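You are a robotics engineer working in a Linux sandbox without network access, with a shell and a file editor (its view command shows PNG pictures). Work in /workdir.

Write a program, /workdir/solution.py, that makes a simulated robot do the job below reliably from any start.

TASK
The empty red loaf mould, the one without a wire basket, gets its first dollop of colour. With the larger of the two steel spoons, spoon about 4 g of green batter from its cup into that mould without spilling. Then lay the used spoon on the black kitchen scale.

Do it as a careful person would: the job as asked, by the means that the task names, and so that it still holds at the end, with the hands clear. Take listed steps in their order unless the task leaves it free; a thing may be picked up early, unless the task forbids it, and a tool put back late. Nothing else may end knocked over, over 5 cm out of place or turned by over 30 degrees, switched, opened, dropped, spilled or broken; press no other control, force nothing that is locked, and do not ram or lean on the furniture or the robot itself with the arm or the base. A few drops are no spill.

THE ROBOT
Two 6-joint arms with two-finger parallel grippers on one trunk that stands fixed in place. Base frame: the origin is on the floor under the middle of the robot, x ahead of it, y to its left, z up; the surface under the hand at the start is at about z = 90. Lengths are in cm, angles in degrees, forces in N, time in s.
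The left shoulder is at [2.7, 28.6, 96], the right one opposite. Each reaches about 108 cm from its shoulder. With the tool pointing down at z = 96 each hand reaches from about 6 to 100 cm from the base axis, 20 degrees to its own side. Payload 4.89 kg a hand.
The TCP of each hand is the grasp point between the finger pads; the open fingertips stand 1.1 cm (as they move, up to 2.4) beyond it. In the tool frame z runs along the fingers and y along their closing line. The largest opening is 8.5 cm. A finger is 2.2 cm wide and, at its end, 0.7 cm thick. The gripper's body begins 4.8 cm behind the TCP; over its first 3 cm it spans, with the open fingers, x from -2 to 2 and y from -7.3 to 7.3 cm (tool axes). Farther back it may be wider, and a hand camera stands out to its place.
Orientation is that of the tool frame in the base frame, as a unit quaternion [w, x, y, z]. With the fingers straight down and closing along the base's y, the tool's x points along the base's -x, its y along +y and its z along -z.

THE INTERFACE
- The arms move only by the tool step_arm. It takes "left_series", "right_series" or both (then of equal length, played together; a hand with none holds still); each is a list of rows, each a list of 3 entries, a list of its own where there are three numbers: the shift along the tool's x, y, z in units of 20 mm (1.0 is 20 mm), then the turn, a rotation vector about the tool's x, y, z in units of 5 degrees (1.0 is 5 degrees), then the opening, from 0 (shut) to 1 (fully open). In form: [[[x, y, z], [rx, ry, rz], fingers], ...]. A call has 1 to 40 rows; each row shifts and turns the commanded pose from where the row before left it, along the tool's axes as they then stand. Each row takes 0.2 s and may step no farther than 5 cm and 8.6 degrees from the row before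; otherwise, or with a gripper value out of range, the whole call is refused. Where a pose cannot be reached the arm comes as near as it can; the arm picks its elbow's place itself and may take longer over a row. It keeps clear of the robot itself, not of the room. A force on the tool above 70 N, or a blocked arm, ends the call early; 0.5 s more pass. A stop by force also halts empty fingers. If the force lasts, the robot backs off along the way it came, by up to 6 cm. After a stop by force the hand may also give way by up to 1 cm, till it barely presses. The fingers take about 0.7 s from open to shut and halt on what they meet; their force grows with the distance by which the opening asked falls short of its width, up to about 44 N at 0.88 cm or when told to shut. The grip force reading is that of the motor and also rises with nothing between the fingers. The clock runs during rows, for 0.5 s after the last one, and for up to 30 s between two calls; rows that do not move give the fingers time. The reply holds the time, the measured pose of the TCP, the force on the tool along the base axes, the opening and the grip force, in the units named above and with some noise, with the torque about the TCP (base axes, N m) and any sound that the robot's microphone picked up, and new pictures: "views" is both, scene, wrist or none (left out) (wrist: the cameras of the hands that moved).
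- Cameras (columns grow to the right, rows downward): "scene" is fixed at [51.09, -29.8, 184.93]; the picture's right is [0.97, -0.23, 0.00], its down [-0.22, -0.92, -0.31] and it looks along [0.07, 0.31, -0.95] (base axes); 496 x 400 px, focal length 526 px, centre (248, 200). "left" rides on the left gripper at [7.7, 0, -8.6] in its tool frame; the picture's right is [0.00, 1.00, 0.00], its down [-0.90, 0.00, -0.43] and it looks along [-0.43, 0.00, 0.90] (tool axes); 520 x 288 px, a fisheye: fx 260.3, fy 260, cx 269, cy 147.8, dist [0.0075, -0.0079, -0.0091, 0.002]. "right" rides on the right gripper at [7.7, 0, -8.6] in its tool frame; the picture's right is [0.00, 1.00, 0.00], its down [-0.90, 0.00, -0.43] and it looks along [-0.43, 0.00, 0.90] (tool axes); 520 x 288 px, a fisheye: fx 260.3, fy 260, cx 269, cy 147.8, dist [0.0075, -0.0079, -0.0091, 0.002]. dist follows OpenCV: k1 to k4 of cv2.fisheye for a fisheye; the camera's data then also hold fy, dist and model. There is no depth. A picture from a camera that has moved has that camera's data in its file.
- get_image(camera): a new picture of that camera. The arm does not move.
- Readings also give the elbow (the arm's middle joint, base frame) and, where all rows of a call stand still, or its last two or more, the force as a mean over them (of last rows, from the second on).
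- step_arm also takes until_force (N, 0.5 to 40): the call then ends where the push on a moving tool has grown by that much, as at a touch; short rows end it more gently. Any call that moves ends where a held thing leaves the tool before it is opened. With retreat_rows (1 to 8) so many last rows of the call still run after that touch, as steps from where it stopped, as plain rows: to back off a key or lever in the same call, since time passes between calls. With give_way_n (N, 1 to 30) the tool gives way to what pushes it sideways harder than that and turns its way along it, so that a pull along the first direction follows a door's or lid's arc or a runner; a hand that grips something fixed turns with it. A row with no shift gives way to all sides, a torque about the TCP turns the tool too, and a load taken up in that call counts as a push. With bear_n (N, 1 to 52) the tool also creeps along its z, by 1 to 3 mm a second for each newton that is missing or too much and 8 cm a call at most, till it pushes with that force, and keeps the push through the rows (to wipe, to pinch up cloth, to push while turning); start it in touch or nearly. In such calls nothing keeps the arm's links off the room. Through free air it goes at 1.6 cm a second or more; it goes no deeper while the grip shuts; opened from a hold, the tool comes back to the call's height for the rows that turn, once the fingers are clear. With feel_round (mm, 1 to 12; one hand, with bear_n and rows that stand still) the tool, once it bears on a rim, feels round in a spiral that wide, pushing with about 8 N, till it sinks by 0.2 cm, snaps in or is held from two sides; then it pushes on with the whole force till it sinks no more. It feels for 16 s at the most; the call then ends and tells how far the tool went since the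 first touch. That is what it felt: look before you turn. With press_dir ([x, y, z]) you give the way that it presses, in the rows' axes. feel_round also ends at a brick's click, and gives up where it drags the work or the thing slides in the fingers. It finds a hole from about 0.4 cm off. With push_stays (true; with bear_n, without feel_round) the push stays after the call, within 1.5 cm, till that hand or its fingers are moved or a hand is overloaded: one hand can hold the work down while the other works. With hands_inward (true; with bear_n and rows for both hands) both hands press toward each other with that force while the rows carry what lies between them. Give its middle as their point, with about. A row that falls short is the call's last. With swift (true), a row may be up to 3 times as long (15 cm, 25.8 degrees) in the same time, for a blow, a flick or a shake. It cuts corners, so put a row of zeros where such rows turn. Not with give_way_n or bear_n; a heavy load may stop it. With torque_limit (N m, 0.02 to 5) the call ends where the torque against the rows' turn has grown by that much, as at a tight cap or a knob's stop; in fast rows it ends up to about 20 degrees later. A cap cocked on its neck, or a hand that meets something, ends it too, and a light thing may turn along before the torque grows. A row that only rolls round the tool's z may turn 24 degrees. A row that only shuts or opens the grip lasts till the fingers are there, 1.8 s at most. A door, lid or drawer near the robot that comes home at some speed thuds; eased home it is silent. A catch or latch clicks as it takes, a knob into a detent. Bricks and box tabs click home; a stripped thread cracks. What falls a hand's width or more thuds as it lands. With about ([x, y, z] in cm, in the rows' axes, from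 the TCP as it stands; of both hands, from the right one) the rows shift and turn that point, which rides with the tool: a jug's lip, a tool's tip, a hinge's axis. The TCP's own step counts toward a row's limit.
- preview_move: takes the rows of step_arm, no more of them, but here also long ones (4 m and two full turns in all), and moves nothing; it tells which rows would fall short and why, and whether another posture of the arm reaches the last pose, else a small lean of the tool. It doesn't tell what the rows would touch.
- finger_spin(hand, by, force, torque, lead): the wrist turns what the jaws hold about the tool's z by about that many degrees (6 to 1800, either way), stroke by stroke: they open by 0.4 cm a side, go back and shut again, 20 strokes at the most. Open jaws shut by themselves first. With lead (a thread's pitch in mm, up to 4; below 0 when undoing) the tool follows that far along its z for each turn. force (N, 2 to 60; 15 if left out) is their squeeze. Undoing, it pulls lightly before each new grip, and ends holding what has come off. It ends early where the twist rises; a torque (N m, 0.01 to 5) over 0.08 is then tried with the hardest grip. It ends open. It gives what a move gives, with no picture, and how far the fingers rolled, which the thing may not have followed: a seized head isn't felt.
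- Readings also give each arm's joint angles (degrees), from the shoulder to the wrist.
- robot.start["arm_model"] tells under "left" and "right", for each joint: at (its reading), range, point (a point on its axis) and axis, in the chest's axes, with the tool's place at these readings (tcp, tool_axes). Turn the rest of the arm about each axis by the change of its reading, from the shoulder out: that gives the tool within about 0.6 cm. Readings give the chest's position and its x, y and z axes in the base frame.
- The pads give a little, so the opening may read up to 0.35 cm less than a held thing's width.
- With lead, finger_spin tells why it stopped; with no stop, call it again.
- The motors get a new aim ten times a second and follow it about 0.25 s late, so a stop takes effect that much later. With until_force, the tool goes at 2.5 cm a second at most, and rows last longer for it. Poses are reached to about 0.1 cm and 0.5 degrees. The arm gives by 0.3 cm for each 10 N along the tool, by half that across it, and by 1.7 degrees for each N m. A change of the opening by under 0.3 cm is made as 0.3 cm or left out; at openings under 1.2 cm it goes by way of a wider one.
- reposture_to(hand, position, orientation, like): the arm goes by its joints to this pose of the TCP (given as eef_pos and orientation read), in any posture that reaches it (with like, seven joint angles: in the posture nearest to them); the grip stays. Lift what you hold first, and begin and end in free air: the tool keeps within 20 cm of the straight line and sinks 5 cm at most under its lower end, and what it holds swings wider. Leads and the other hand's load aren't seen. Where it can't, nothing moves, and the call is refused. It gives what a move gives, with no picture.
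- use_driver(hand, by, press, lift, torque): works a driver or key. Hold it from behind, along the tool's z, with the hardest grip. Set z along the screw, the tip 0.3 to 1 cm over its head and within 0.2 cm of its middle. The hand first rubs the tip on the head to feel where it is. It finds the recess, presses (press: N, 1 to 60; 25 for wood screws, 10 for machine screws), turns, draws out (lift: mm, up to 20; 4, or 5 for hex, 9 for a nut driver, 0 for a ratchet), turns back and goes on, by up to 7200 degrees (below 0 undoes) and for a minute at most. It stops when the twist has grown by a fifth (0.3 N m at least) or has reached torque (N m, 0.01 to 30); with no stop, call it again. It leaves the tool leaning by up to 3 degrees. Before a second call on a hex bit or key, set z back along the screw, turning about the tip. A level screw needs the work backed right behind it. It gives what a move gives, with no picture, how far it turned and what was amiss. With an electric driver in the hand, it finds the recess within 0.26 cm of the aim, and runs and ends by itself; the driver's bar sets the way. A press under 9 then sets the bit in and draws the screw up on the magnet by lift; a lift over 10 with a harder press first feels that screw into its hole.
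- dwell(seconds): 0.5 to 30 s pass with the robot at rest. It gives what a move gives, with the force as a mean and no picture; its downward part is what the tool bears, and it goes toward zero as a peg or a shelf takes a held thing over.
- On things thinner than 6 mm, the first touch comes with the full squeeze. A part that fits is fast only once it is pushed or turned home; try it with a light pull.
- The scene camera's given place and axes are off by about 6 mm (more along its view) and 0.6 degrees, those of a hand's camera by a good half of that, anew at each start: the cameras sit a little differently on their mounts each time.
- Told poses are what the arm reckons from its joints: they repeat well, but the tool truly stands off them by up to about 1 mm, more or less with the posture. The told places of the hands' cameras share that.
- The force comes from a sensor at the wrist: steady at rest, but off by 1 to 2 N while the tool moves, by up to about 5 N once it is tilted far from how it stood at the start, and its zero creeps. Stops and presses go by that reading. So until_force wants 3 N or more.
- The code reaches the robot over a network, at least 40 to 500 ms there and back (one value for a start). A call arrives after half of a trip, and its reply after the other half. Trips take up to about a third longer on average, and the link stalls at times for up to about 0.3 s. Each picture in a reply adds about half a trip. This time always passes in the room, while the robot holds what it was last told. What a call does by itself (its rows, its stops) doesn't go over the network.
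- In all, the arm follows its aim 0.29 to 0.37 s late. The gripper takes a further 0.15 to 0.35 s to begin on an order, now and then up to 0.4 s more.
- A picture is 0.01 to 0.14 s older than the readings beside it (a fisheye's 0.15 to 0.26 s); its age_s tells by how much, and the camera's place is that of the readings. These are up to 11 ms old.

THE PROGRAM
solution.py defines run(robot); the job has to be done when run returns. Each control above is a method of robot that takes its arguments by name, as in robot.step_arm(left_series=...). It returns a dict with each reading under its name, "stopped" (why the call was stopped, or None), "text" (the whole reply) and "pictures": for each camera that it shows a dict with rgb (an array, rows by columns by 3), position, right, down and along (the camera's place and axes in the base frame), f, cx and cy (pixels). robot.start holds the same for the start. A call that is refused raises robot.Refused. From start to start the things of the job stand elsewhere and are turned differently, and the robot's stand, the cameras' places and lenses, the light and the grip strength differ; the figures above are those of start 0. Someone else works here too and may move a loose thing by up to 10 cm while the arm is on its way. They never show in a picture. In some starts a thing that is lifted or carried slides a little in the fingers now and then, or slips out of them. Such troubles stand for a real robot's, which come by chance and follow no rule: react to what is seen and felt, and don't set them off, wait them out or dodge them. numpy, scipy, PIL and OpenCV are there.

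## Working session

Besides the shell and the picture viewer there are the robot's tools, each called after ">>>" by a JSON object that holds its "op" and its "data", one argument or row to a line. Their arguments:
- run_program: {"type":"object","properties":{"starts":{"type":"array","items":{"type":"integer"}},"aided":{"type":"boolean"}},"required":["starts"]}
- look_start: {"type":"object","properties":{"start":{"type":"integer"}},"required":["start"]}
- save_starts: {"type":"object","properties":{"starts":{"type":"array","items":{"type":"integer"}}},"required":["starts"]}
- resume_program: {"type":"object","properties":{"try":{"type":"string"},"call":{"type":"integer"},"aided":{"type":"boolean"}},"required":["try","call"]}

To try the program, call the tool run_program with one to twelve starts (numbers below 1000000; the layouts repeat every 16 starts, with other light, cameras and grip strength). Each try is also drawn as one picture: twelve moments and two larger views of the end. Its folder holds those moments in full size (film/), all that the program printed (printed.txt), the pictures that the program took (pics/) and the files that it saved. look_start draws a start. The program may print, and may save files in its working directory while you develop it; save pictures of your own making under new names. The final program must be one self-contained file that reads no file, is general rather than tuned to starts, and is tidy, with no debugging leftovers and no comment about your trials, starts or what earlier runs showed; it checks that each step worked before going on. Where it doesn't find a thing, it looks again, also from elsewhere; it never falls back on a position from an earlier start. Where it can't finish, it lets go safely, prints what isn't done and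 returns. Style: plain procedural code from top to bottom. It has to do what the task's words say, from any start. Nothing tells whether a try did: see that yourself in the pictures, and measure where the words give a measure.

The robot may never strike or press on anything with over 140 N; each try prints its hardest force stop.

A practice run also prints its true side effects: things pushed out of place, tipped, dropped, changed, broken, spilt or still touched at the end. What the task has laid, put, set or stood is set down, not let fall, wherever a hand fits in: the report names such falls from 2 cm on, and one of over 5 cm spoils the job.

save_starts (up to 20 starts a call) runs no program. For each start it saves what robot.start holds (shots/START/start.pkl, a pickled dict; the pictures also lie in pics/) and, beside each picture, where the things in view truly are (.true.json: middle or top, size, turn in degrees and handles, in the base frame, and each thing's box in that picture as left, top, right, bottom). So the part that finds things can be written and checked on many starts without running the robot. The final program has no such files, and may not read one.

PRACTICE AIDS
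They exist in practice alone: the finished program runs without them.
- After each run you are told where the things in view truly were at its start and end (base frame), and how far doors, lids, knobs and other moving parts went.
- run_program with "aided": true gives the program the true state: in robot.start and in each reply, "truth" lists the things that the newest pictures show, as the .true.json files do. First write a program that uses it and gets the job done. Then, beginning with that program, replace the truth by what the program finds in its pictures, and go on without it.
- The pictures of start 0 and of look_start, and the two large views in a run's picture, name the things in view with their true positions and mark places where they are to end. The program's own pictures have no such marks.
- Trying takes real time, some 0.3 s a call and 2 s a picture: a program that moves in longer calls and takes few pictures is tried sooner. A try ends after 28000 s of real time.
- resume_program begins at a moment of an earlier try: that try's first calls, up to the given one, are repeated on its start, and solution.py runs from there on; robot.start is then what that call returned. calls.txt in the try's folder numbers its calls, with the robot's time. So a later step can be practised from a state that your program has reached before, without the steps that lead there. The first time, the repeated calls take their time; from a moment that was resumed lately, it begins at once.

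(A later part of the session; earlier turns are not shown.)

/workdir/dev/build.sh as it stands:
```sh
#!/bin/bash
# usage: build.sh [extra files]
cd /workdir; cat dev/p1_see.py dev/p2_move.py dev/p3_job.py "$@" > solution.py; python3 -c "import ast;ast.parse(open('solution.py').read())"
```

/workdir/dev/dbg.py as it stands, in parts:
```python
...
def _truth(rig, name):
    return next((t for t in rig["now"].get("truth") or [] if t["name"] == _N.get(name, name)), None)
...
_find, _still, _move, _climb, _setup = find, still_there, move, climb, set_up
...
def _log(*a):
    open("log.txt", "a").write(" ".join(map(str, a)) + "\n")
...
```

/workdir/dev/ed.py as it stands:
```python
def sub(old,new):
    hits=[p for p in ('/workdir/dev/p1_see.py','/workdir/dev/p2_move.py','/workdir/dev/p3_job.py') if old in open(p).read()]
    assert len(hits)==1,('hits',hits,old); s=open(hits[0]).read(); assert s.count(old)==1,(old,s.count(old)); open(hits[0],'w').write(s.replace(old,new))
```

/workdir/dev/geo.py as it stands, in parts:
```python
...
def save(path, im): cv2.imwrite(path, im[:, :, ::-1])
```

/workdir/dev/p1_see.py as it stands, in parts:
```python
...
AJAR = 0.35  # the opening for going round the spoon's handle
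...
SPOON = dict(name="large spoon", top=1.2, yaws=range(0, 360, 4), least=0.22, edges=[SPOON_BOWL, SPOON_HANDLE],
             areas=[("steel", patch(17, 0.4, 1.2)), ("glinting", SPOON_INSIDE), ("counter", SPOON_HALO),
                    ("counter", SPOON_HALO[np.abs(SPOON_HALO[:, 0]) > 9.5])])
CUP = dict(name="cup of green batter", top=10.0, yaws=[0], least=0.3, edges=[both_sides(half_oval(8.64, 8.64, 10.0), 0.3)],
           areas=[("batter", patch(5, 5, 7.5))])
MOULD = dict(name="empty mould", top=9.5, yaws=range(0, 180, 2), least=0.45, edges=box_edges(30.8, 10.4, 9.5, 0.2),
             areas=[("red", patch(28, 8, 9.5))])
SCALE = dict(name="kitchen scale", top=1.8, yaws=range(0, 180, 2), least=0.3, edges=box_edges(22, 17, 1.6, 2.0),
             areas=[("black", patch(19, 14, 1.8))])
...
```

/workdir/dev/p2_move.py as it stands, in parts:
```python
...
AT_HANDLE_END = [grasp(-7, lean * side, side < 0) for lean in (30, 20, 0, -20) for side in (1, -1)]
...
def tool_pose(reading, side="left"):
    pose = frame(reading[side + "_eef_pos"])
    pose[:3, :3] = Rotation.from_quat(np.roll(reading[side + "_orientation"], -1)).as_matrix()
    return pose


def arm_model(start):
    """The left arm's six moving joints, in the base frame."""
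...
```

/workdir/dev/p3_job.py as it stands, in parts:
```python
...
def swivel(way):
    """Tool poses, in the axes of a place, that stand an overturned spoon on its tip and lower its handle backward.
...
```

>>> {"op": "run_program", "data": {
  "starts": [100,101,103,105],
  "aided": true
}}

```text
start 100: the program ran to its end; ended at 723 s after 268 calls; force stops 0; side effects: none; picture: runs/033_start100/film.png
truly, at the start (base frame, cm): spoon middle [80.8, 50.6, 90.9], turned 131.0 degrees; cup of green batter middle [69.4, 7.3, 95.0], turned -161.0 degrees; empty loaf mould middle [87.9, 1.0, 94.7], turned -91.0 degrees; kitchen scale pan top [76.8, -27.0, 91.8], turned -90.0 degrees; kitchen scale tare button middle [66.4, -32.5, 91.9], slid to -0.0 (shut 0.0, open 0.2); kitchen scale middle [75.0, -27.0, 90.9], turned -90.0 degrees
truly, at the end (base frame, cm): spoon middle [91.6, 49.0, 90.9], turned -45.0 degrees; cup of green batter middle [69.4, 7.3, 95.0], turned -161.0 degrees; empty loaf mould middle [87.9, 1.0, 94.7], turned -91.0 degrees; kitchen scale pan top [76.8, -27.0, 91.8], turned -90.0 degrees; mixing pitcher middle [100.4, 65.4, 97.8], turned -10.0 degrees; stick blender middle [92.0, 76.0, 107.0], turned -90.0 degrees; key of the stick blender middle [89.5, 76.0, 120.8], slid to -0.0 (shut 0.0, open 0.3); pink spatula spoon middle [91.2, 30.8, 90.4], turned -47.0 degrees; cup of lye solution middle [118.0, 55.0, 96.0], turned -155.0 degrees; infrared thermometer middle [120.7, 41.7, 97.4], turned -15.0 degrees; dial middle [95.0, 88.0, 94.8], turned to 0.0 degrees (shut 0.0, open 355.0); kitchen timer middle [95.0, 88.0, 91.7], turned -80.0 degrees; top left drawer unit drawer middle [82.1, 78.0, 76.5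], slid to 0.0 (shut 0.0, open 47.5); hot plate stir dial middle [110.4, 89.5, 95.0], turned to 0.0 degrees (shut 0.0, open 180.0)
truly, parts that move: kitchen scale tare button slides from 0 (shut) to 2 (open) mm: -0 at the start, -0 to -0 on the way, -0 at the end; key of the stick blender slides from 0 (shut) to 3 (open) mm: -0 at the start, -0 to -0 on the way, -0 at the end; top left drawer unit drawer slides from 0 (shut) to 475 (open) mm: 0 at the start, 0 to 0 on the way, 0 at the end; dial turns from 0 (shut) to 355 (open) degrees: 0 at the start, 0 to 0 on the way, 0 at the end; second left drawer unit drawer slides from 0 (shut) to 475 (open) mm: 0 at the start, 0 to 0 on the way, 0 at the end; hot plate stir dial turns from 0 (shut) to 180 (open) degrees: 0 at the start, 0 to 0 on the way, 0 at the end; castor oil pump slides from 0 (shut) to 22 (open) mm: -0 at the start, -0 to -0 on the way, -0 at the end
the spoon has slipped out of the fingers; the spoon has slipped out of the fingers; felt 1 (-57.0, 177); felt 0 (-30.0, 2); | the spoon has slipped out of the fingers; the spoon has slipped out of the fingers; the spoon has slipped out of the fingers; felt 1 (-30.0, 177); the spoon has slipped out of the fingers; felt 0 (-45.0, 14); |

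start 101: the program ran to its end; ended at 617 s after 245 calls; force stops 0; side effects: none; picture: runs/033_start101/film.png
truly, at the start (base frame, cm): spoon middle [63.6, 46.0, 90.9], turned 42.0 degrees; cup of green batter middle [63.3, 18.0, 95.0], turned -171.0 degrees; empty loaf mould middle [85.0, 5.0, 94.7], turned -90.0 degrees; kitchen scale pan top [76.8, -27.0, 91.8], turned -90.0 degrees; kitchen scale tare button middle [66.4, -32.5, 91.9], slid to -0.0 (shut 0.0, open 0.2); kitchen scale middle [75.0, -27.0, 90.9], turned -90.0 degrees; pink spatula spoon middle [91.2, 30.8, 90.4], turned -47.0 degrees
truly, at the end (base frame, cm): spoon middle [75.0, 51.0, 90.9], turned -40.0 degrees; cup of green batter middle [63.3, 18.0, 95.0], turned -171.0 degrees; empty loaf mould middle [85.0, 5.0, 94.7], turned -90.0 degrees; kitchen scale pan top [76.8, -27.0, 91.8], turned -90.0 degrees; stick blender middle [92.0, 76.0, 107.0], turned -90.0 degrees; mixing pitcher middle [100.4, 65.5, 97.8], turned -10.0 degrees; pink spatula spoon middle [91.2, 30.8, 90.4], turned -47.0 degrees; top left drawer unit drawer middle [82.1, 78.0, 76.5], slid to 0.0 (shut 0.0, open 47.5); dial middle [95.0, 88.0, 94.8], turned to 0.0 degrees (shut 0.0, open 355.0); kitchen timer middle [95.0, 88.0, 91.7], turned -80.0 degrees
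truly, parts that move: kitchen scale tare button slides from 0 (shut) to 2 (open) mm: -0 at the start, -0 to -0 on the way, -0 at the end; top left drawer unit drawer slides from 0 (shut) to 475 (open) mm: 0 at the start, 0 to 0 on the way, 0 at the end; emulsifying disc turns from 0 (shut) to 360 (open) degrees: 0 at the start, 0 to 0 on the way, 0 at the end; second left drawer unit drawer slides from 0 (shut) to 475 (open) mm: 0 at the start, 0 to 0 on the way, 0 at the end; dial turns from 0 (shut) to 355 (open) degrees: 0 at the start, 0 to 0 on the way, 0 at the end
the spoon has slipped out of the fingers; the spoon has slipped out of the fingers; the spoon has slipped out of the fingers; the spoon has slipped out of the fingers; felt 1 (-157.0, 177); the spoon has slipped out of the fingers; felt 0 (-45.0, 4); | the spoon has slipped out of the fingers; the spoon has slipped out of the fingers; the spoon has slipped out of the fingers; the spoon has slipped out of the fingers; felt 0 (-40.0, 14); |

start 103: the program ran to its end; ended at 302 s after 120 calls; force stops 0; side effects: dessert spoon is still touched; picture: runs/033_start103/film.png
truly, at the start (base frame, cm): spoon middle [90.7, 48.2, 90.9], turned 31.0 degrees; cup of green batter middle [69.3, -9.2, 95.0], turned 135.0 degrees; empty loaf mould middle [85.0, 5.0, 94.7], turned -90.0 degrees; kitchen scale pan top [76.8, -27.0, 91.8], turned -90.0 degrees; kitchen scale tare button middle [66.4, -32.5, 91.9], slid to -0.0 (shut 0.0, open 0.2); kitchen scale middle [75.0, -27.0, 90.9], turned -90.0 degrees
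truly, at the end (base frame, cm): spoon middle [73.4, -17.4, 111.0], turned -84.0 degrees; cup of green batter middle [69.3, -9.2, 95.0], turned 135.0 degrees; empty loaf mould middle [85.0, 5.0, 94.7], turned -90.0 degrees; kitchen scale pan top [76.8, -27.0, 91.8], turned -90.0 degrees; kitchen scale middle [75.0, -27.0, 90.9], turned -90.0 degrees; kitchen scale tare button middle [66.4, -32.5, 91.9], slid to -0.0 (shut 0.0, open 0.2); wire basket middle [106.4, 5.2, 95.7], turned -79.0 degrees; rainbow soap loaf middle [106.5, 5.0, 95.2]; loaf mould middle [106.5, 5.0, 95.3], turned -79.0 degrees; teal spatula spoon middle [98.0, -37.5, 90.4], turned 6.0 degrees; swirl stick middle [98.0, -42.5, 90.3], turned 1.0 degrees
truly, parts that move: kitchen scale tare button slides from 0 (shut) to 2 (open) mm: -0 at the start, -0 to -0 on the way, -0 at the end; key of the stick blender slides from 0 (shut) to 3 (open) mm: -0 at the start, -0 to -0 on the way, -0 at the end; dial turns from 0 (shut) to 355 (open) degrees: 0 at the start, 0 to 0 on the way, 0 at the end; top left drawer unit drawer slides from 0 (shut) to 475 (open) mm: 0 at the start, 0 to 0 on the way, 0 at the end; second left drawer unit drawer slides from 0 (shut) to 475 (open) mm: 0 at the start, 0 to 0 on the way, 0 at the end; hot plate stir dial turns from 0 (shut) to 180 (open) degrees: 0 at the start, 0 to 0 on the way, 0 at the end
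the fingers did not close on the handle; the fingers did not close on the handle; the spoon has turned on its side in the ; there is no room to take the spoon by its handle

start 105: the program ran to its end; ended at 398 s after 150 calls; force stops 0; side effects: none; picture: runs/033_start105/film.png
truly, at the start (base frame, cm): spoon middle [69.1, 53.1, 90.9], turned -42.0 degrees; cup of green batter middle [60.9, -0.4, 95.0], turned 20.0 degrees; empty loaf mould middle [80.0, 5.0, 94.7], turned -90.0 degrees; kitchen scale pan top [71.8, -27.0, 91.8], turned -90.0 degrees; kitchen scale tare button middle [61.4, -32.5, 91.9], slid to -0.0 (shut 0.0, open 0.2); kitchen scale middle [70.0, -27.0, 90.9], turned -90.0 degrees
truly, at the end (base frame, cm): spoon middle [71.4, 53.3, 90.9], turned -30.0 degrees; cup of green batter middle [60.9, -0.4, 95.0], turned 20.0 degrees; empty loaf mould middle [80.0, 5.0, 94.7], turned -90.0 degrees; kitchen scale pan top [71.8, -27.0, 91.8], turned -90.0 degrees; stick blender middle [87.0, 76.0, 107.0], turned -90.0 degrees; mixing pitcher middle [95.4, 65.4, 97.8], turned -10.0 degrees; top left drawer unit drawer middle [77.1, 78.0, 76.5], slid to 0.0 (shut 0.0, open 47.5); pink spatula spoon middle [86.2, 30.8, 90.4], turned -47.0 degrees; dial middle [90.0, 88.0, 94.8], turned to 0.0 degrees (shut 0.0, open 355.0); kitchen timer middle [90.0, 88.0, 91.7], turned -80.0 degrees
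truly, parts that move: kitchen scale tare button slides from 0 (shut) to 2 (open) mm: -0 at the start, -0 to -0 on the way, -0 at the end; top left drawer unit drawer slides from 0 (shut) to 475 (open) mm: 0 at the start, 0 to 0 on the way, 0 at the end; dial turns from 0 (shut) to 355 (open) degrees: 0 at the start, 0 to 0 on the way, 0 at the end; second left drawer unit drawer slides from 0 (shut) to 475 (open) mm: 0 at the start, 0 to 0 on the way, 0 at the end
felt 1 (16.0, 177); felt 0 (-45.0, 0); | felt 1 (163.0, 177); felt 0 (-30.0, 4); |
```

```bash
cd /workdir; for s in 100 101 105; do echo == $s; grep -n -A9 "felt True" runs/033_start$s/log.txt | cut -c1-135; done
```

```text
== 100
82:felt True
83-near large spoon [ 89.89  49.92 302.91] 0.63 err [ 0.19 -0.38] -0.1 tilt 177
84-  t 399.1 [85.48 56.83 92.55] open 2.92 0.1 F [-0.6, 0.1, -0.6] stopped in row 15 (left hand): the force on the tool changed
85-  t 402.7 [85.44 56.8  92.79] open 1.24 42.8 F [-0.5, 0.7, -0.3] None
86-set_down [83.96 53.74 92.91] lean 12
87-  t 426.9 [83.98 53.84 92.58] open 1.21 42.2 F [-0.8, -1.5, -0.6] None
88-  t 429.1 [84.04 53.74 92.57] open 2.99 0.0 F [-0.9, -0.8, -0.8] None
89-find hand large spoon [ 90.96  49.87 330.11] 0.48 next 0.14 err [0.06 0.07] 0.1 tilt 2
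90-  t 446.5 [84.35 53.56 93.45] open 4.67 0.1 F [-0.3, -1.1, -0.9] None
91-  t 449.1 [84.35 53.57 93.45] open 0.0 30.9 F [-0.1, -0.9, -0.7] None
--
141:felt True
142-near large spoon [ 92.12  47.84 329.97] 0.60 err [-0.38  0.24] -0.0 tilt 177
143-  t 679.4 [85.02 51.94 92.58] open 2.92 0.1 F [1.1, -1.4, 0.5] stopped in row 15 (left hand): the force on the tool changed
144-  t 682.9 [85.01 51.94 92.79] open 1.24 42.9 F [0.2, -0.6, -0.7] None
145-  t 697.2 [ 92.29  47.89 105.92] open 2.99 0.0 F [0.6, 0.7, -0.2] None
146-find hand large spoon [ 91.58  48.98 316.35] 0.50 next 0.09 err [-0.02 -0.02] 1.4 tilt 14
147-find hand large spoon [ 91.64  48.86 316.07] 0.51 next 0.09 err [ 0.04 -0.14] 1.1 tilt 14
148-  t 716.5 [85.9  53.99 93.48] open 4.67 0.1 F [-0.3, -1.1, -0.2] None
149-  t 718.9 [85.9  53.99 93.48] open 0.0 30.3 F [-0.8, -1.5, -0.3] None
150-  t 721.1 [85.9  53.99 93.48] open 2.99 0.0 F [-0.4, -1.2, -0.5] None
== 101
61:felt True
62-near large spoon [ 69.79  47.17 201.37] 0.66 err [0.49 0.07] -0.6 tilt 177
63-  t 305.6 [77.08 50.03 92.56] open 2.96 0.2 F [-1.0, -0.1, 0.4] stopped in row 15 (left hand): the force on the tool changed
64-  t 308.9 [77.09 50.02 92.78] open 1.22 28.8 F [-0.6, -0.2, -0.1] None
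65-  t 321.2 [ 72.07  47.07 105.8 ] open 2.99 0.0 F [2.4, 0.7, -0.4] None
66-find hand large spoon [ 71.03  47.96 317.44] 0.32 next 0.11 err [-0.17  0.26] 2.4 tilt 4
67-find hand large spoon [ 71.42  47.68 315.69] 0.33 next 0.08 err [ 0.22 -0.02] 0.7 tilt 4
68-  t 340.4 [65.69 53.2  93.47] open 4.69 0.0 F [0.1, 0.1, -0.6] None
69-  t 342.7 [65.7  53.22 93.48] open 0.0 23.7 F [-0.5, 0.3, -0.6] None
70-  t 344.9 [65.7  53.22 93.48] open 2.99 0.1 F [-0.4, 0.4, -0.4] None
== 105
37:felt True
38-near large spoon [70.64 53.76 16.81] 0.59 err [0.34 0.06] -0.2 tilt 177
39-  t 163.0 [62.72 51.36 92.63] open 2.96 0.1 F [0.8, -1.5, 1.3] stopped in row 14 (left hand): the force on the tool changed
40-  t 166.1 [62.85 51.42 92.93] open 1.26 25.8 F [0.6, -1.9, 0.6] None
41-set_down [65.66 58.47 92.91] lean 12
42-  t 187.8 [65.69 58.52 92.66] open 1.26 26.2 F [0.6, -0.6, 1.2] None
43-  t 189.8 [65.69 58.52 92.66] open 3.03 0.0 F [0.6, -1.0, 0.7] None
44-find hand large spoon [ 71.48  53.31 314.78] 0.36 next 0.11 err [0.18 0.31] -0.2 tilt 0
45-  t 202.3 [65.95 58.7  93.53] open 4.74 0.0 F [-0.2, -1.0, 0.9] None
46-  t 204.8 [65.95 58.7  93.52] open 0.0 16.2 F [-0.2, -1.0, 0.8] None
--
77:felt True
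78-near large spoon [ 71.47  53.15 162.22] 0.63 err [ 0.37 -0.35] -0.8 tilt 177
79-  t 348.9 [78.91 50.73 92.64] open 2.96 0.2 F [-0.6, 0.9, 0.8] stopped in row 15 (left hand): the force on the tool changed
80-  t 352.0 [78.96 50.84 92.86] open 1.26 25.7 F [-0.4, 0.6, -1.4] None
81-set_down [64.93 56.96 92.65] lean 22
82-  t 369.2 [64.97 56.95 94.43] open 1.26 26.0 F [1.3, -1.3, 0.1] None
83-  t 372.9 [64.93 56.99 92.77] open 1.26 25.6 F [0.7, -1.1, 1.8] None
84-  t 375.0 [64.92 56.99 92.73] open 3.03 0.1 F [0.5, -1.4, 0.2] None
85-find hand large spoon [ 71.6   53.76 330.09] 0.27 next 0.08 err [0.2  0.46] 0.1 tilt 4
86-  t 392.0 [64.73 58.09 93.47] open 4.74 0.1 F [0.6, -1.4, 1.1] None
```

```bash
cd /workdir; awk '$2>300 && $2<325' runs/033_start101/calls.txt; cat > dev/y3.py <<'E'


def run(robot):
    rig = dict(robot=robot, now=robot.start, fingers=0.0, hold=None)
    here = tool_pose(rig["now"]); print(here[:3], rig["now"]["left_opening"], _truth(rig, "spoon"))
    way = min(AT_HANDLE_END, key=lambda w: abs((swivel(w)[0][2, :3] - here[2, :3])).sum())
    path = here @ np.linalg.inv(swivel(way)[0]) @ swivel(way)
    for pose in path[1:16]:
        _move(rig, [pose], look=True); t = _truth(rig, "spoon") or {}
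        print(np.array(rig["now"]["left_eef_pos"]), rig["now"]["left_opening"], rig["now"]["left_contact_force"], t.get("centre"), t.get("yaw"), t.get("tilt"))
E
dev/build.sh dev/dbg.py dev/y3.py
```

```text
107 301.3 s step_arm
108 305.6 s step_arm
109 306.6 s step_arm
110 308.9 s step_arm
111 310.3 s step_arm
112 315.8 s step_arm
113 317.8 s step_arm
114 319.0 s dwell
115 321.2 s step_arm
116 322.3 s step_arm
```

>>> {"op": "resume_program", "data": {
  "try": "033_start101",
  "call": 112,
  "aided": true
}}

```text
start 101: the program crashed; ended at 320 s after 3 calls; force stops 0; side effects: dessert spoon is still touched; picture: runs/034_start101/film.png
truly, at the start (base frame, cm): spoon middle [63.6, 46.0, 90.9], turned 42.0 degrees; cup of green batter middle [63.3, 18.0, 95.0], turned -171.0 degrees; empty loaf mould middle [85.0, 5.0, 94.7], turned -90.0 degrees; kitchen scale pan top [76.8, -27.0, 91.8], turned -90.0 degrees; kitchen scale tare button middle [66.4, -32.5, 91.9], slid to -0.0 (shut 0.0, open 0.2); kitchen scale middle [75.0, -27.0, 90.9], turned -90.0 degrees; pink spatula spoon middle [91.2, 30.8, 90.4], turned -47.0 degrees
truly, at the end (base frame, cm): spoon middle [71.9, 47.3, 95.6], turned -44.0 degrees; cup of green batter middle [63.3, 18.0, 95.0], turned -171.0 degrees; empty loaf mould middle [85.0, 5.0, 94.7], turned -90.0 degrees; kitchen scale pan top [76.8, -27.0, 91.8], turned -90.0 degrees; pink spatula spoon middle [91.2, 30.8, 90.4], turned -47.0 degrees; mixing pitcher middle [100.4, 65.5, 97.8], turned -10.0 degrees; stick blender middle [92.0, 76.0, 107.0], turned -90.0 degrees; top left drawer unit drawer middle [82.1, 78.0, 76.5], slid to 0.0 (shut 0.0, open 47.5)
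truly, parts that move: kitchen scale tare button slides from 0 (shut) to 2 (open) mm: -0 at the start, -0 to -0 on the way, -0 at the end; key of the stick blender slides from 0 (shut) to 3 (open) mm: -0 at the start, -0 to -0 on the way, -0 at the end; top left drawer unit drawer slides from 0 (shut) to 475 (open) mm: 0 at the start, 0 to 0 on the way, 0 at the end; second left drawer unit drawer slides from 0 (shut) to 475 (open) mm: 0 at the start, 0 to 0 on the way, 0 at the end; dial turns from 0 (shut) to 355 (open) degrees: 0 at the start, 0 to 0 on the way, 0 at the end
[[ -0.1    0.7    0.7   74.84]
 [  0.09   0.71  -0.7   44.21]
 [ -0.99  -0.    -0.14 107.25]] 1.22 {'name': 'spoon', 'centre': [77.0, 42.2, 100.1], 'size': [18.9, 3.9, 1.8], 'yaw': -44.0, 'tilt': 78, 'foot_top_z': [90.7, 109.6], 'handles': [[76.5, 42.6, 102.7]]}
[ 74.32  44.75 107.02] 1.22 [2.0, 0.6, -0.8] [76.4, 42.7, 99.9] -45.0 78
[ 73.69  45.33 106.81] 1.22 [2.2, 0.4, -0.6] [75.8, 43.3, 99.6] -43.0 78
Traceback (most recent call last):
  File "solution.py", line 980, in run
    _move(rig, [pose], look=True); t = _truth(rig, "spoon") or {}
    ~~~~~^^^^^^^^^^^^^^^^^^^^^^^^
  File "solution.py", line 389, in move
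    raise Setback(f"a move was stopped ({stopped})")
<run_path>.Setback: a move was stopped (stopped in row 3 (left hand): the held thing left the tool; the commanded pose is now the measured one)
```

```bash
cd /workdir; ls runs/034_start101/pics | grep png; for s in 100 101; do echo == $s; grep -B3 "open 2.99 0.[01] F.*None" runs/033_start$s/log.txt | grep -E "open (0\.[3-9]|1\.)|open 2.99" | cut -c1-70 | head -50; done; python3 - <<'E'
from PIL import Image, ImageDraw
import glob,os
fs=sorted(glob.glob('runs/034_start101/pics/*left.png'))[-4:]
W=Image.new('RGB',(1560,288+400))
for i,f in enumerate(fs[-3:]):
    im=Image.open(f).convert('RGB'); ImageDraw.Draw(im).text((5,5),os.path.basename(f),fill=(255,255,0))
    W.paste(im,(i*520,0))
fs=sorted(glob.glob('runs/034_start101/film/*.png'))
W.paste(Image.open(fs[-1]).convert('RGB'),(0,288))
W.save('v/s101.png')
E
```

```text
145_left.png
146_left.png
147_left.png
== 100
  t 48.3 [79.85 51.77 92.51] open 0.65 41.6 F [-0.8, -0.3, -1.1] None
  t 62.5 [82.07 49.53 92.5 ] open 0.65 41.2 F [-0.6, -1.4, 0.1] None
  t 64.9 [82.07 49.53 92.5 ] open 2.99 0.1 F [-0.7, -1.0, 0.1] None
hold t 87.0 True [0. 0. 0. 0. 0. 0.] 0.80 open 0.65 centre err [ 0.1  
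  t 93.7 [81.39 50.06 92.72] open 0.65 42.0 F [-0.1, -0.2, -0.6] None
  t 96.0 [81.39 50.06 92.72] open 2.99 0.1 F [0.1, -0.3, -0.9] None
  t 110.9 [77.34 54.4  92.58] open 2.99 0.0 F [0.5, -1.1, 0.2] stopped
  t 114.2 [77.26 54.21 92.86] open 1.12 43.0 F [0.3, -0.3, -1.4] None
  t 132.3 [76.93 52.89 98.64] open 2.99 0.0 F [0.7, 0.4, -0.9] None
hold t 161.4 True [0. 0. 0. 0. 0. 0.] 0.81 open 0.65 centre err [-0.01
  t 168.1 [82.79 49.39 92.73] open 0.65 41.3 F [1.0, 0.3, -1.5] None
  t 170.4 [82.79 49.39 92.72] open 2.99 0.1 F [0.8, 0.4, -1.1] None
  t 185.8 [79.23 53.99 92.55] open 2.99 0.0 F [0.0, 0.2, -0.2] stopped
  t 189.4 [79.24 53.99 92.78] open 1.12 42.7 F [0.5, -0.1, -0.6] None
  t 210.5 [78.19 52.33 97.89] open 2.99 0.1 F [0.6, -0.1, -1.0] None
hold t 277.8 True [0. 0. 0. 0. 0. 0.] 0.68 open 0.65 centre err [ 0.14
  t 284.7 [90.13 50.21 92.7 ] open 0.65 41.5 F [0.5, -0.5, -1.1] None
  t 287.1 [90.13 50.2  92.7 ] open 2.99 0.1 F [0.6, -0.3, -1.1] None
  t 359.1 [89.46 50.45 92.52] open 1.04 43.1 F [-0.3, -0.6, -0.2] None
  t 367.6 [87.87 53.04 92.37] open 1.04 42.6 F [-1.4, 0.0, -0.2] None
  t 369.8 [87.87 53.04 92.37] open 2.99 0.1 F [-1.2, 0.1, -0.6] None
  t 402.7 [85.44 56.8  92.79] open 1.24 42.8 F [-0.5, 0.7, -0.3] None
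  t 426.9 [83.98 53.84 92.58] open 1.21 42.2 F [-0.8, -1.5, -0.6] None
  t 429.1 [84.04 53.74 92.57] open 2.99 0.0 F [-0.9, -0.8, -0.8] None
  t 451.5 [84.35 53.57 93.45] open 2.99 0.0 F [-0.2, -1.0, -1.0] None
  t 465.4 [91.49 49.37 92.5 ] open 2.99 0.3 F [1.3, -0.9, -0.5] stoppe
  t 469.0 [91.5  49.37 92.71] open 0.68 41.8 F [0.7, -0.9, -1.3] None
  t 474.3 [91.47 49.46 95.76] open 2.99 0.1 F [1.0, 0.1, -1.8] None
  t 489.1 [91.17 49.6  92.49] open 2.99 0.0 F [-0.1, 0.1, 0.2] stopped
  t 493.1 [91.13 49.5  92.72] open 0.65 41.8 F [0.1, -0.4, -1.7] None
  t 498.5 [91.23 49.54 95.78] open 2.99 0.0 F [1.0, -0.8, -1.3] None
hold t 519.5 True [0. 0. 0. 0. 0. 0.] 0.62 open 0.65 centre err [ 0.11
  t 526.2 [90.9  49.54 92.78] open 0.65 42.1 F [0.8, -0.5, -0.7] None
  t 528.6 [90.9  49.54 92.78] open 2.99 0.1 F [0.2, -0.4, -1.0] None
  t 543.4 [85.99 52.35 92.58] open 2.99 0.0 F [0.2, -1.3, 0.3] stopped
  t 546.9 [86.   52.33 92.77] open 1.09 43.0 F [0.1, -0.4, -1.1] None
  t 563.5 [86.17 52.11 98.21] open 2.99 0.0 F [0.6, -0.7, -1.0] None
hold t 590.1 True [0. 0. 0. 0. 0. 0.] 0.77 open 0.65 centre err [ 0.14
  t 597.0 [89.75 49.11 92.73] open 0.65 42.1 F [-0.4, -0.8, -0.6] None
  t 599.1 [89.75 49.11 92.74] open 2.99 0.0 F [-1.0, -0.4, -0.9] None
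  t 682.9 [85.01 51.94 92.79] open 1.24 42.9 F [0.2, -0.6, -0.7] None
  t 697.2 [ 92.29  47.89 105.92] open 2.99 0.0 F [0.6, 0.7, -0.2] None
  t 721.1 [85.9  53.99 93.48] open 2.99 0.0 F [-0.4, -1.2, -0.5] None
== 101
  t 56.8 [64.72 47.11 92.54] open 0.65 27.8 F [-0.7, 0.0, 0.0] None
  t 64.2 [65.83 46.82 95.57] open 2.99 0.0 F [-0.8, 0.5, -0.2] None
  t 124.6 [70.19 46.83 92.36] open 2.99 0.1 F [-1.3, 0.1, 1.1] stopped
  t 127.9 [70.17 46.91 92.52] open 0.65 27.7 F [-0.8, 0.9, -0.2] None
  t 136.1 [71.53 46.34 95.69] open 2.99 0.1 F [-1.2, 0.6, 0.0] None
  t 160.7 [71.29 47.25 92.55] open 0.65 27.6 F [-0.4, 0.6, -0.6] None
  t 170.8 [73.14 47.08 92.53] open 0.65 27.5 F [-1.4, 0.5, -0.6] None
  t 172.8 [73.14 47.08 92.53] open 2.99 0.0 F [-1.0, 0.6, -0.6] None
hold t 193.2 True [0. 0. 0. 0. 0. 0.] 0.63 open 0.65 centre err [-0.06
  t 199.7 [72.64 47.77 92.73] open 0.65 28.2 F [0.4, 0.0, 0.4] None
  t 201.7 [72.63 47.76 92.73] open 2.99 0.1 F [0.3, -0.1, -0.6] None
  t 308.9 [77.09 50.02 92.78] open 1.22 28.8 F [-0.6, -0.2, -0.1] None
  t 321.2 [ 72.07  47.07 105.8 ] open 2.99 0.0 F [2.4, 0.7, -0.4] None
  t 344.9 [65.7  53.22 93.48] open 2.99 0.1 F [-0.4, 0.4, -0.4] None
  t 385.9 [67.59 51.55 92.56] open 2.99 0.1 F [0.3, 0.7, 0.2] stopped 
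  t 389.1 [67.49 51.54 92.78] open 1.12 28.6 F [0.3, -0.3, -1.2] None
  t 395.9 [ 68.8   50.35 100.91] open 2.99 0.1 F [0.3, 0.1, -0.9] None
  t 420.5 [72.12 45.35 92.52] open 0.65 27.2 F [-1.2, 0.5, 0.2] None
  t 428.6 [72.33 45.98 92.54] open 0.65 27.7 F [-0.8, -0.3, 0.2] None
  t 430.8 [72.33 45.98 92.54] open 2.99 0.1 F [-0.8, -0.2, 0.1] None
hold t 480.5 True [0. 0. 0. 0. 0. 0.] 0.64 open 0.65 centre err [ 0.04
  t 487.0 [71.55 46.83 92.69] open 0.65 28.2 F [0.6, -0.7, -0.6] None
  t 489.0 [71.55 46.83 92.69] open 2.99 0.1 F [0.7, -0.7, -0.5] None
  t 526.1 [70.92 48.11 92.5 ] open 2.99 0.0 F [0.4, -0.4, 0.4] stopped
  t 529.2 [70.93 48.13 92.68] open 0.65 28.3 F [0.5, -0.6, -0.1] None
  t 532.9 [70.94 48.03 95.83] open 2.99 0.1 F [0.4, -0.6, -0.1] None
hold t 552.9 True [0. 0. 0. 0. 0. 0.] 0.62 open 0.65 centre err [ 0.05
  t 559.4 [71.15 48.88 92.69] open 0.65 28.2 F [-0.1, -0.9, 0.2] None
  t 561.4 [71.15 48.88 92.69] open 2.99 0.1 F [0.4, -0.9, -0.1] None
  t 615.4 [68.88 56.21 93.52] open 2.99 0.1 F [-0.5, 0.4, -0.3] None
```

View /workdir/v/s101.png

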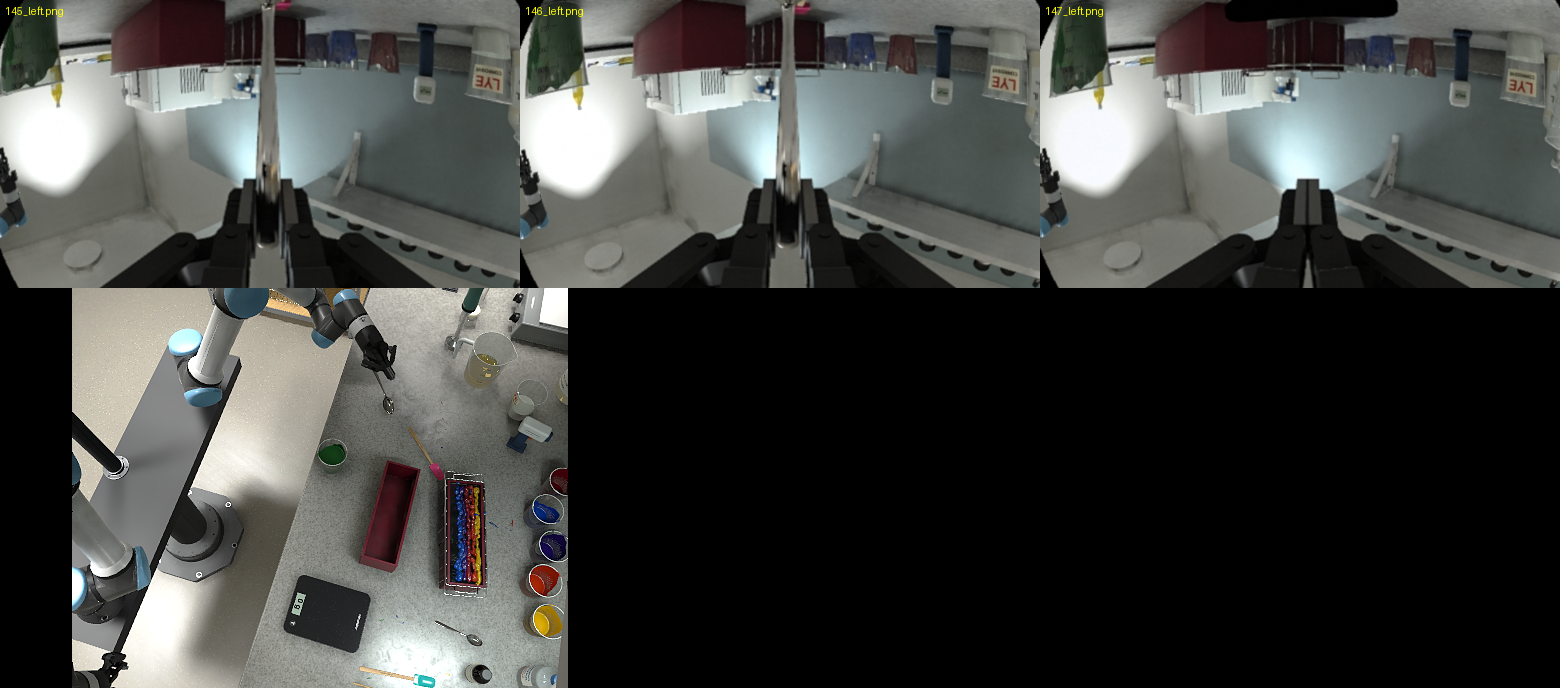

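```bash
cd /workdir; cat > dev/t_slips.py <<'E'
import glob,re
for d in sorted(glob.glob('runs/0[12][0-9]_*')+glob.glob('runs/033_*')):
    if int(d[5:8])<17: continue
    try: L=open(d+'/log.txt').read().splitlines()
    except: continue
    calls=[l.split() for l in open(d+'/calls.txt')]; dw=[float(c[1]) for c in calls if c[-1]=='dwell']
    G=[]; near=None
    for i,l in enumerate(L):
        m=re.match(r'near large spoon \[(.*?)\] (\S+) err \[(.*?)\] (\S+) tilt (\S+)',l)
        if m: near=m; continue
        m=re.match(r'  t (\S+) \[(.*?)\] open (\S+) (\S+) F',l)
        if not m: continue
        t,o,f=float(m[1]),float(m[3]),float(m[4])
        if near and f>10 and o>0.2:
            import numpy as np
            p=np.array(near[1].split(),float); e=np.array(near[3].split(),float); tcp=np.array(m[2].split(),float)
            a=np.radians(p[2]); along=(tcp[:2]-p[:2])@[np.cos(a),np.sin(a)]; lat=e@[-np.sin(a),np.cos(a)]
            G.append(dict(t=t,o=o,f=f,tilt=near[5],along=along,lat=lat,z=tcp[2],yaw=float(near[4]),end=None,sd=False)); near=None
        elif G and G[-1]['end'] is None and o>2:
            G[-1]['end']=t; G[-1]['slip']=not(G[-1]['sd'] and m[2] and float(m[2].split()[2])<95.2)
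        if G and i+1<len(L) and L[i+1].startswith('set_down'): G[-1]['sd']=True
        if G and i and L[i-1].startswith('set_down'): G[-1]['sd']=True
    print(d[5:],'F%.0f'%G[0]['f'] if G else '',' '.join(f"[x{g['along']:.1f} z{g['z']-90:.1f} t{g['tilt']} {'SLIP@%.0f'%(g['end']-g['t']-3) if g.get('slip') else ''}]" for g in G))
E
python3 dev/t_slips.py | cut -c1-420
```

```text
017_start0  
017_start13  
017_start19  
017_start25  
017_start3  
017_start47  
017_start7  
017_start9  
018_start0 F42 [x1.4 z2.6 t0 ] [x0.4 z2.7 t0 ]
018_start13 F42 [x0.4 z2.8 t0 ]
018_start19 F28 [x0.4 z2.7 t0 ]
018_start25 F26 [x0.4 z2.7 t0 ]
018_start3 F35 [x0.4 z2.7 t0 ]
018_start47 F37 [x1.3 z2.5 t14 ] [x0.3 z2.7 t14 ]
018_start7 F39 [x0.5 z2.8 t17 ] [x0.4 z2.7 t17 ]
018_start9 F22 [x0.4 z2.7 t0 ]
019_start0 F42 [x1.5 z2.6 t0 ] [x0.6 z2.8 t0 SLIP@61]
019_start13 F42 [x0.5 z2.8 t0 ]
019_start19 F28 [x0.6 z2.7 t0 ]
019_start25 F26 [x0.5 z2.7 t0 ]
019_start3 F36 [x0.6 z2.7 t0 ]
019_start47 F36 [x1.4 z2.6 t17 SLIP@2] [x1.4 z2.6 t4 ] [x0.6 z2.7 t0 SLIP@6] [x1.4 z2.5 t14 SLIP@4] [x0.5 z2.7 t0 SLIP@4] [x0.4 z2.8 t0 SLIP@58]
019_start7 F40 [x-2.6 z2.6 t0 ] [x0.5 z2.7 t0 ]
019_start9 F21 [x0.6 z2.7 t0 ] [x0.5 z2.8 t4 ] [x0.5 z2.7 t4 ]
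020_start13 F42 [x0.5 z2.8 t0 ]
020_start19 F28 [x0.6 z2.6 t0 ]
020_start25 F26 [x0.6 z2.7 t0 ]
020_start3 F34 [x0.5 z2.6 t0 ]
021_start0 F43 [x1.3 z2.6 t0 ] [x0.5 z2.7 t2 ]
021_start13 F43 [x0.5 z2.8 t0 ]
021_start19 F28 [x0.5 z2.7 t17 ] [x0.6 z2.7 t4 ]
021_start2 F42 [x1.4 z2.6 t0 SLIP@2] [x1.5 z2.6 t0 ] [x0.5 z2.7 t0 ]
021_start25 F26 [x0.6 z2.7 t0 ]
021_start3 F35 [x0.5 z2.7 t0 ]
022_start0 F42 [x1.4 z2.6 t0 ] [x0.6 z2.8 t0 ]
022_start13 F43 [x0.6 z2.8 t0 ]
022_start25 F25 [x0.5 z2.7 t0 ]
022_start3 F36 [x0.6 z2.7 t0 ]
023_start13 F42 [x0.5 z2.8 t0 ]
023_start19 F28 [x0.5 z2.6 t0 ]
023_start25 F26 [x0.5 z2.7 t0 ]
023_start3 F35 [x0.5 z2.7 t0 ]
024_start1 F41 [x1.4 z2.6 t0 ] [x0.7 z2.8 t0 SLIP@56]
024_start10 F33 [x1.4 z2.6 t0 ] [x0.5 z2.7 t0 SLIP@6] [x1.4 z2.6 t17 ] [x0.5 z2.8 t17 SLIP@2] [x0.5 z2.8 t14 SLIP@2] [x0.6 z2.7 t0 SLIP@5] [x0.6 z2.7 t14 SLIP@57]
024_start12 F26 [x1.4 z2.5 t14 ] [x0.5 z2.7 t0 SLIP@50]
024_start15 F36 [x1.4 z2.6 t0 ] [x0.5 z2.8 t0 ]
024_start17 F27 [x1.3 z2.6 t0 ] [x0.5 z2.7 t4 ]
024_start20 F31 [x1.4 z2.5 t0 SLIP@2] [x1.4 z2.6 t14 SLIP@2] [x1.4 z2.5 t0 ] [x0.5 z2.7 t0 ]
024_start22 F36 [x1.4 z2.6 t0 ] [x0.6 z2.8 t4 ]
024_start23 F28 [x1.4 z2.6 t0 ] [x0.6 z2.7 t0 SLIP@63]
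024_start26 F39 [x1.4 z2.5 t0 ] [x0.6 z2.7 t4 ]
024_start28 F34 [x1.4 z2.6 t14 ] [x0.5 z2.8 t0 ]
024_start4 F26 [x1.4 z2.7 t0 ] [x0.5 z2.7 t0 SLIP@1] [x0.5 z2.7 t14 ]
024_start6 F36 [x1.3 z2.6 t0 ] [x0.6 z2.7 t17 ]
028_start0 F42 [x1.4 z2.6 t0 ] [x0.5 z2.7 t4 ]
028_start13 F42 [x0.5 z2.8 t17 ]
028_start19 F28 [x0.5 z2.7 t0 ]
028_start23 F28 [x1.4 z2.6 t14 ] [x0.6 z2.7 t14 SLIP@157]
028_start25 F26 [x0.6 z2.7 t0 ]
028_start3 F36 [x0.6 z2.7 t0 ]
033_start100 F42 [x1.4 z2.5 t0 ] [x0.5 z2.7 t0 ] [x-5.2 z2.9 t0 SLIP@15] [x0.6 z2.7 t0 ] [x-5.2 z2.8 t4 SLIP@18] [x-2.6 z2.5 t4 ] [x0.6 z2.7 t4 ] [x-5.2 z2.8 t2 ] [x-3.0 z2.5 t177 ] [x-8.2 z2.8 t177 ] [x0.6 z2.7 t2 SLIP@2] [x0.5 z2.7 t0 SLIP@2] [x0.5 z2.8 t0 ] [x-5.2 z2.8 t4 SLIP@14] [x0.6 z2.7 t2 ] [x-5.2 z2.8 t4 ] [x-8.2 z2.8 t177 SLIP@11]
033_start101 F28 [x1.4 z2.5 t0 SLIP@4] [x1.4 z2.5 t14 SLIP@7] [x1.4 z2.5 t17 SLIP@5] [x1.4 z2.5 t17 ] [x0.5 z2.7 t17 ] [x-5.2 z2.8 t0 ] [x-3.0 z2.6 t177 ] [x-7.8 z2.8 t177 SLIP@9] [x0.5 z2.7 t4 ] [x-5.2 z2.8 t0 SLIP@4] [x1.3 z2.5 t14 ] [x0.5 z2.7 t14 ] [x0.6 z2.7 t0 ] [x-5.1 z2.8 t0 SLIP@3] [x0.5 z2.7 t14 SLIP@1] [x0.6 z2.7 t14 ] [x-5.1 z2.8 t14 SLIP@29]
033_start103 F38 [x-2.5 z2.6 t0 ] [x0.6 z2.8 t0 ] [x-5.2 z2.9 t14 SLIP@-1] [x-2.7 z2.6 t2 ] [x0.6 z2.8 t0 ] [x-5.2 z2.9 t14 SLIP@-1] [x1.4 z2.6 t4 ] [x0.6 z2.8 t0 ] [x-5.2 z2.9 t14 ]
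033_start105 F26 [x0.5 z2.8 t0 ] [x-5.2 z2.9 t0 ] [x-3.0 z2.6 t177 ] [x-8.1 z2.9 t177 ] [x0.5 z2.8 t0 ] [x-5.2 z2.8 t0 ] [x-3.0 z2.7 t177 ] [x-7.8 z2.9 t177 ]
```

```bash
cd /workdir/dev; python3 - <<'E'
from ed import sub
sub('for attempt in range(20):','for attempt in range(30):')
E
cd ..; cat > dev/y4.py <<'E'


def set_up(robot):
    return dict(robot=robot, arm=arm_model(robot.start), camera_shift=np.array([0.61, 0.18, -0.59]), now=robot.start,
               places={CUP["name"]: np.array([61.7, -7, 0]), MOULD["name"]: np.array([88.5, 1.7, 88]), SCALE["name"]: np.array([75, -27, 0]), SPOON["name"]: np.array([66, -1, 0.])},
               fingers=AJAR, hold=None, slip=np.zeros(6), grasps_tried=0, fallen=True, tipped=False, served=False)
_fr = feel_raised_end
def feel_raised_end(rig, target):
    t = _truth(rig, "spoon"); r = _fr(rig, target); print("felt", int(r), t and (t["yaw"], t["tilt"]), end="; "); _log("felt", r); return r
E
dev/build.sh dev/dbg.py dev/y4.py
```

```text
(no output)
```

>>> {"op": "resume_program", "data": {
  "try": "029_start110",
  "call": 149,
  "aided": true
}}

```text
start 110: the program ran to its end; ended at 366 s after 11 calls; force stops 4, the hardest at 78 N; side effects: none; picture: runs/035_start110/film.png
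truly, at the start (base frame, cm): spoon middle [62.6, 52.8, 90.9], turned 127.0 degrees; cup of green batter middle [61.7, -7.0, 95.0], turned -110.0 degrees; empty loaf mould middle [88.5, 1.7, 94.7], turned -92.0 degrees; kitchen scale pan top [76.8, -27.0, 91.8], turned -90.0 degrees; kitchen scale tare button middle [66.4, -32.5, 91.9], slid to -0.0 (shut 0.0, open 0.2); kitchen scale middle [75.0, -27.0, 90.9], turned -90.0 degrees
truly, at the end (base frame, cm): spoon middle [77.9, 20.1, 90.9], turned -66.0 degrees; cup of green batter middle [61.7, -7.0, 95.0], turned -110.0 degrees; empty loaf mould middle [88.8, 1.6, 94.7], turned -93.0 degrees; kitchen scale pan top [76.8, -27.0, 91.8], turned -90.0 degrees; pink spatula spoon middle [91.2, 30.8, 90.4], turned -47.0 degrees; rainbow soap loaf middle [106.5, 5.0, 95.2]; wire basket middle [106.4, 5.2, 95.7], turned -79.0 degrees; loaf mould middle [106.5, 5.0, 95.3], turned -79.0 degrees
truly, parts that move: kitchen scale tare button slides from 0 (shut) to 2 (open) mm: -0 at the start, -0 to -0 on the way, -0 at the end; trigger of the thermometer slides from 0 (shut) to 5 (open) mm: -0 at the start, -0 to -0 on the way, -0 at the end
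Giving up: there is no room to take the spoon by its handle
Not done: spooning the batter into the mould.
Not done: laying the spoon on the scale.
```

```bash
cd /workdir; cat runs/035_start110/log.txt; wc -l runs/035_start110/calls.txt; tail -16 runs/035_start110/calls.txt; diff <(head -149 runs/035_start110/calls.txt) <(head -149 runs/029_start110/calls.txt) | head -12; ls runs/035_start110 runs/035_start110/pics | grep -v json | tr '\n' ' '
```

```text
find hand large spoon [ 79.    -2.48 281.16] 0.12 next 0.10 err [  1.1  -22.58] -12.8 tilt 17
find scene large spoon [ 77.98  20.   292.11] 0.18 next 0.14 
find hand large spoon [80.24  8.63 86.97] 0.17 next 0.10 err [  2.34 -11.47] 153.0 tilt 17
find hand large spoon [80.29  7.76 88.22] 0.23 next 0.11 err [  2.39 -12.34] 154.2 tilt 17
find hand large spoon [80.52  8.32 89.4 ] 0.19 next 0.10 err [  2.62 -11.78] 155.4 tilt 17
  t 362.6 [ 69.58  20.33 111.78] open 3.0 0.1 F [1.1, 1.3, 0.9] None
  t 365.1 [ 69.58  20.33 111.78] open 3.0 0.1 F [0.9, 1.3, 0.9] None
160 runs/035_start110/calls.txt
145 337.4 s step_arm
146 339.1 s step_arm
147 340.3 s dwell
148 342.2 s step_arm
149 343.1 s step_arm
150 347.9 s step_arm
151 348.8 s get_image
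152 353.5 s step_arm
153 356.6 s step_arm
154 358.2 s get_image
155 359.8 s step_arm
156 360.8 s get_image
157 362.6 s step_arm
158 363.6 s step_arm
159 365.1 s step_arm
160 366.1 s step_arm
61,149c61,149
< 61 168.1 s step_arm
< 62 169.2 s dwell
< 63 171.3 s step_arm
< 64 172.9 s step_arm
< 65 174.6 s step_arm
< 66 176.4 s get_image
< 67 181.2 s step_arm
< 68 182.5 s step_arm
< 69 183.9 s step_arm
< 70 184.8 s step_arm
< 71 186.8 s step_arm
runs/035_start110: calls.txt d01_find_spoon.pkl d02_find_spoon.pkl d03_find_spoon.pkl d04_find_spoon.pkl film film.png log.txt pics printed.txt solution.py  runs/035_start110/pics: 184_left.png 186_scene.png 187_left.png 188_left.png 189_scene.png 190_left.png 191_scene.png 
```

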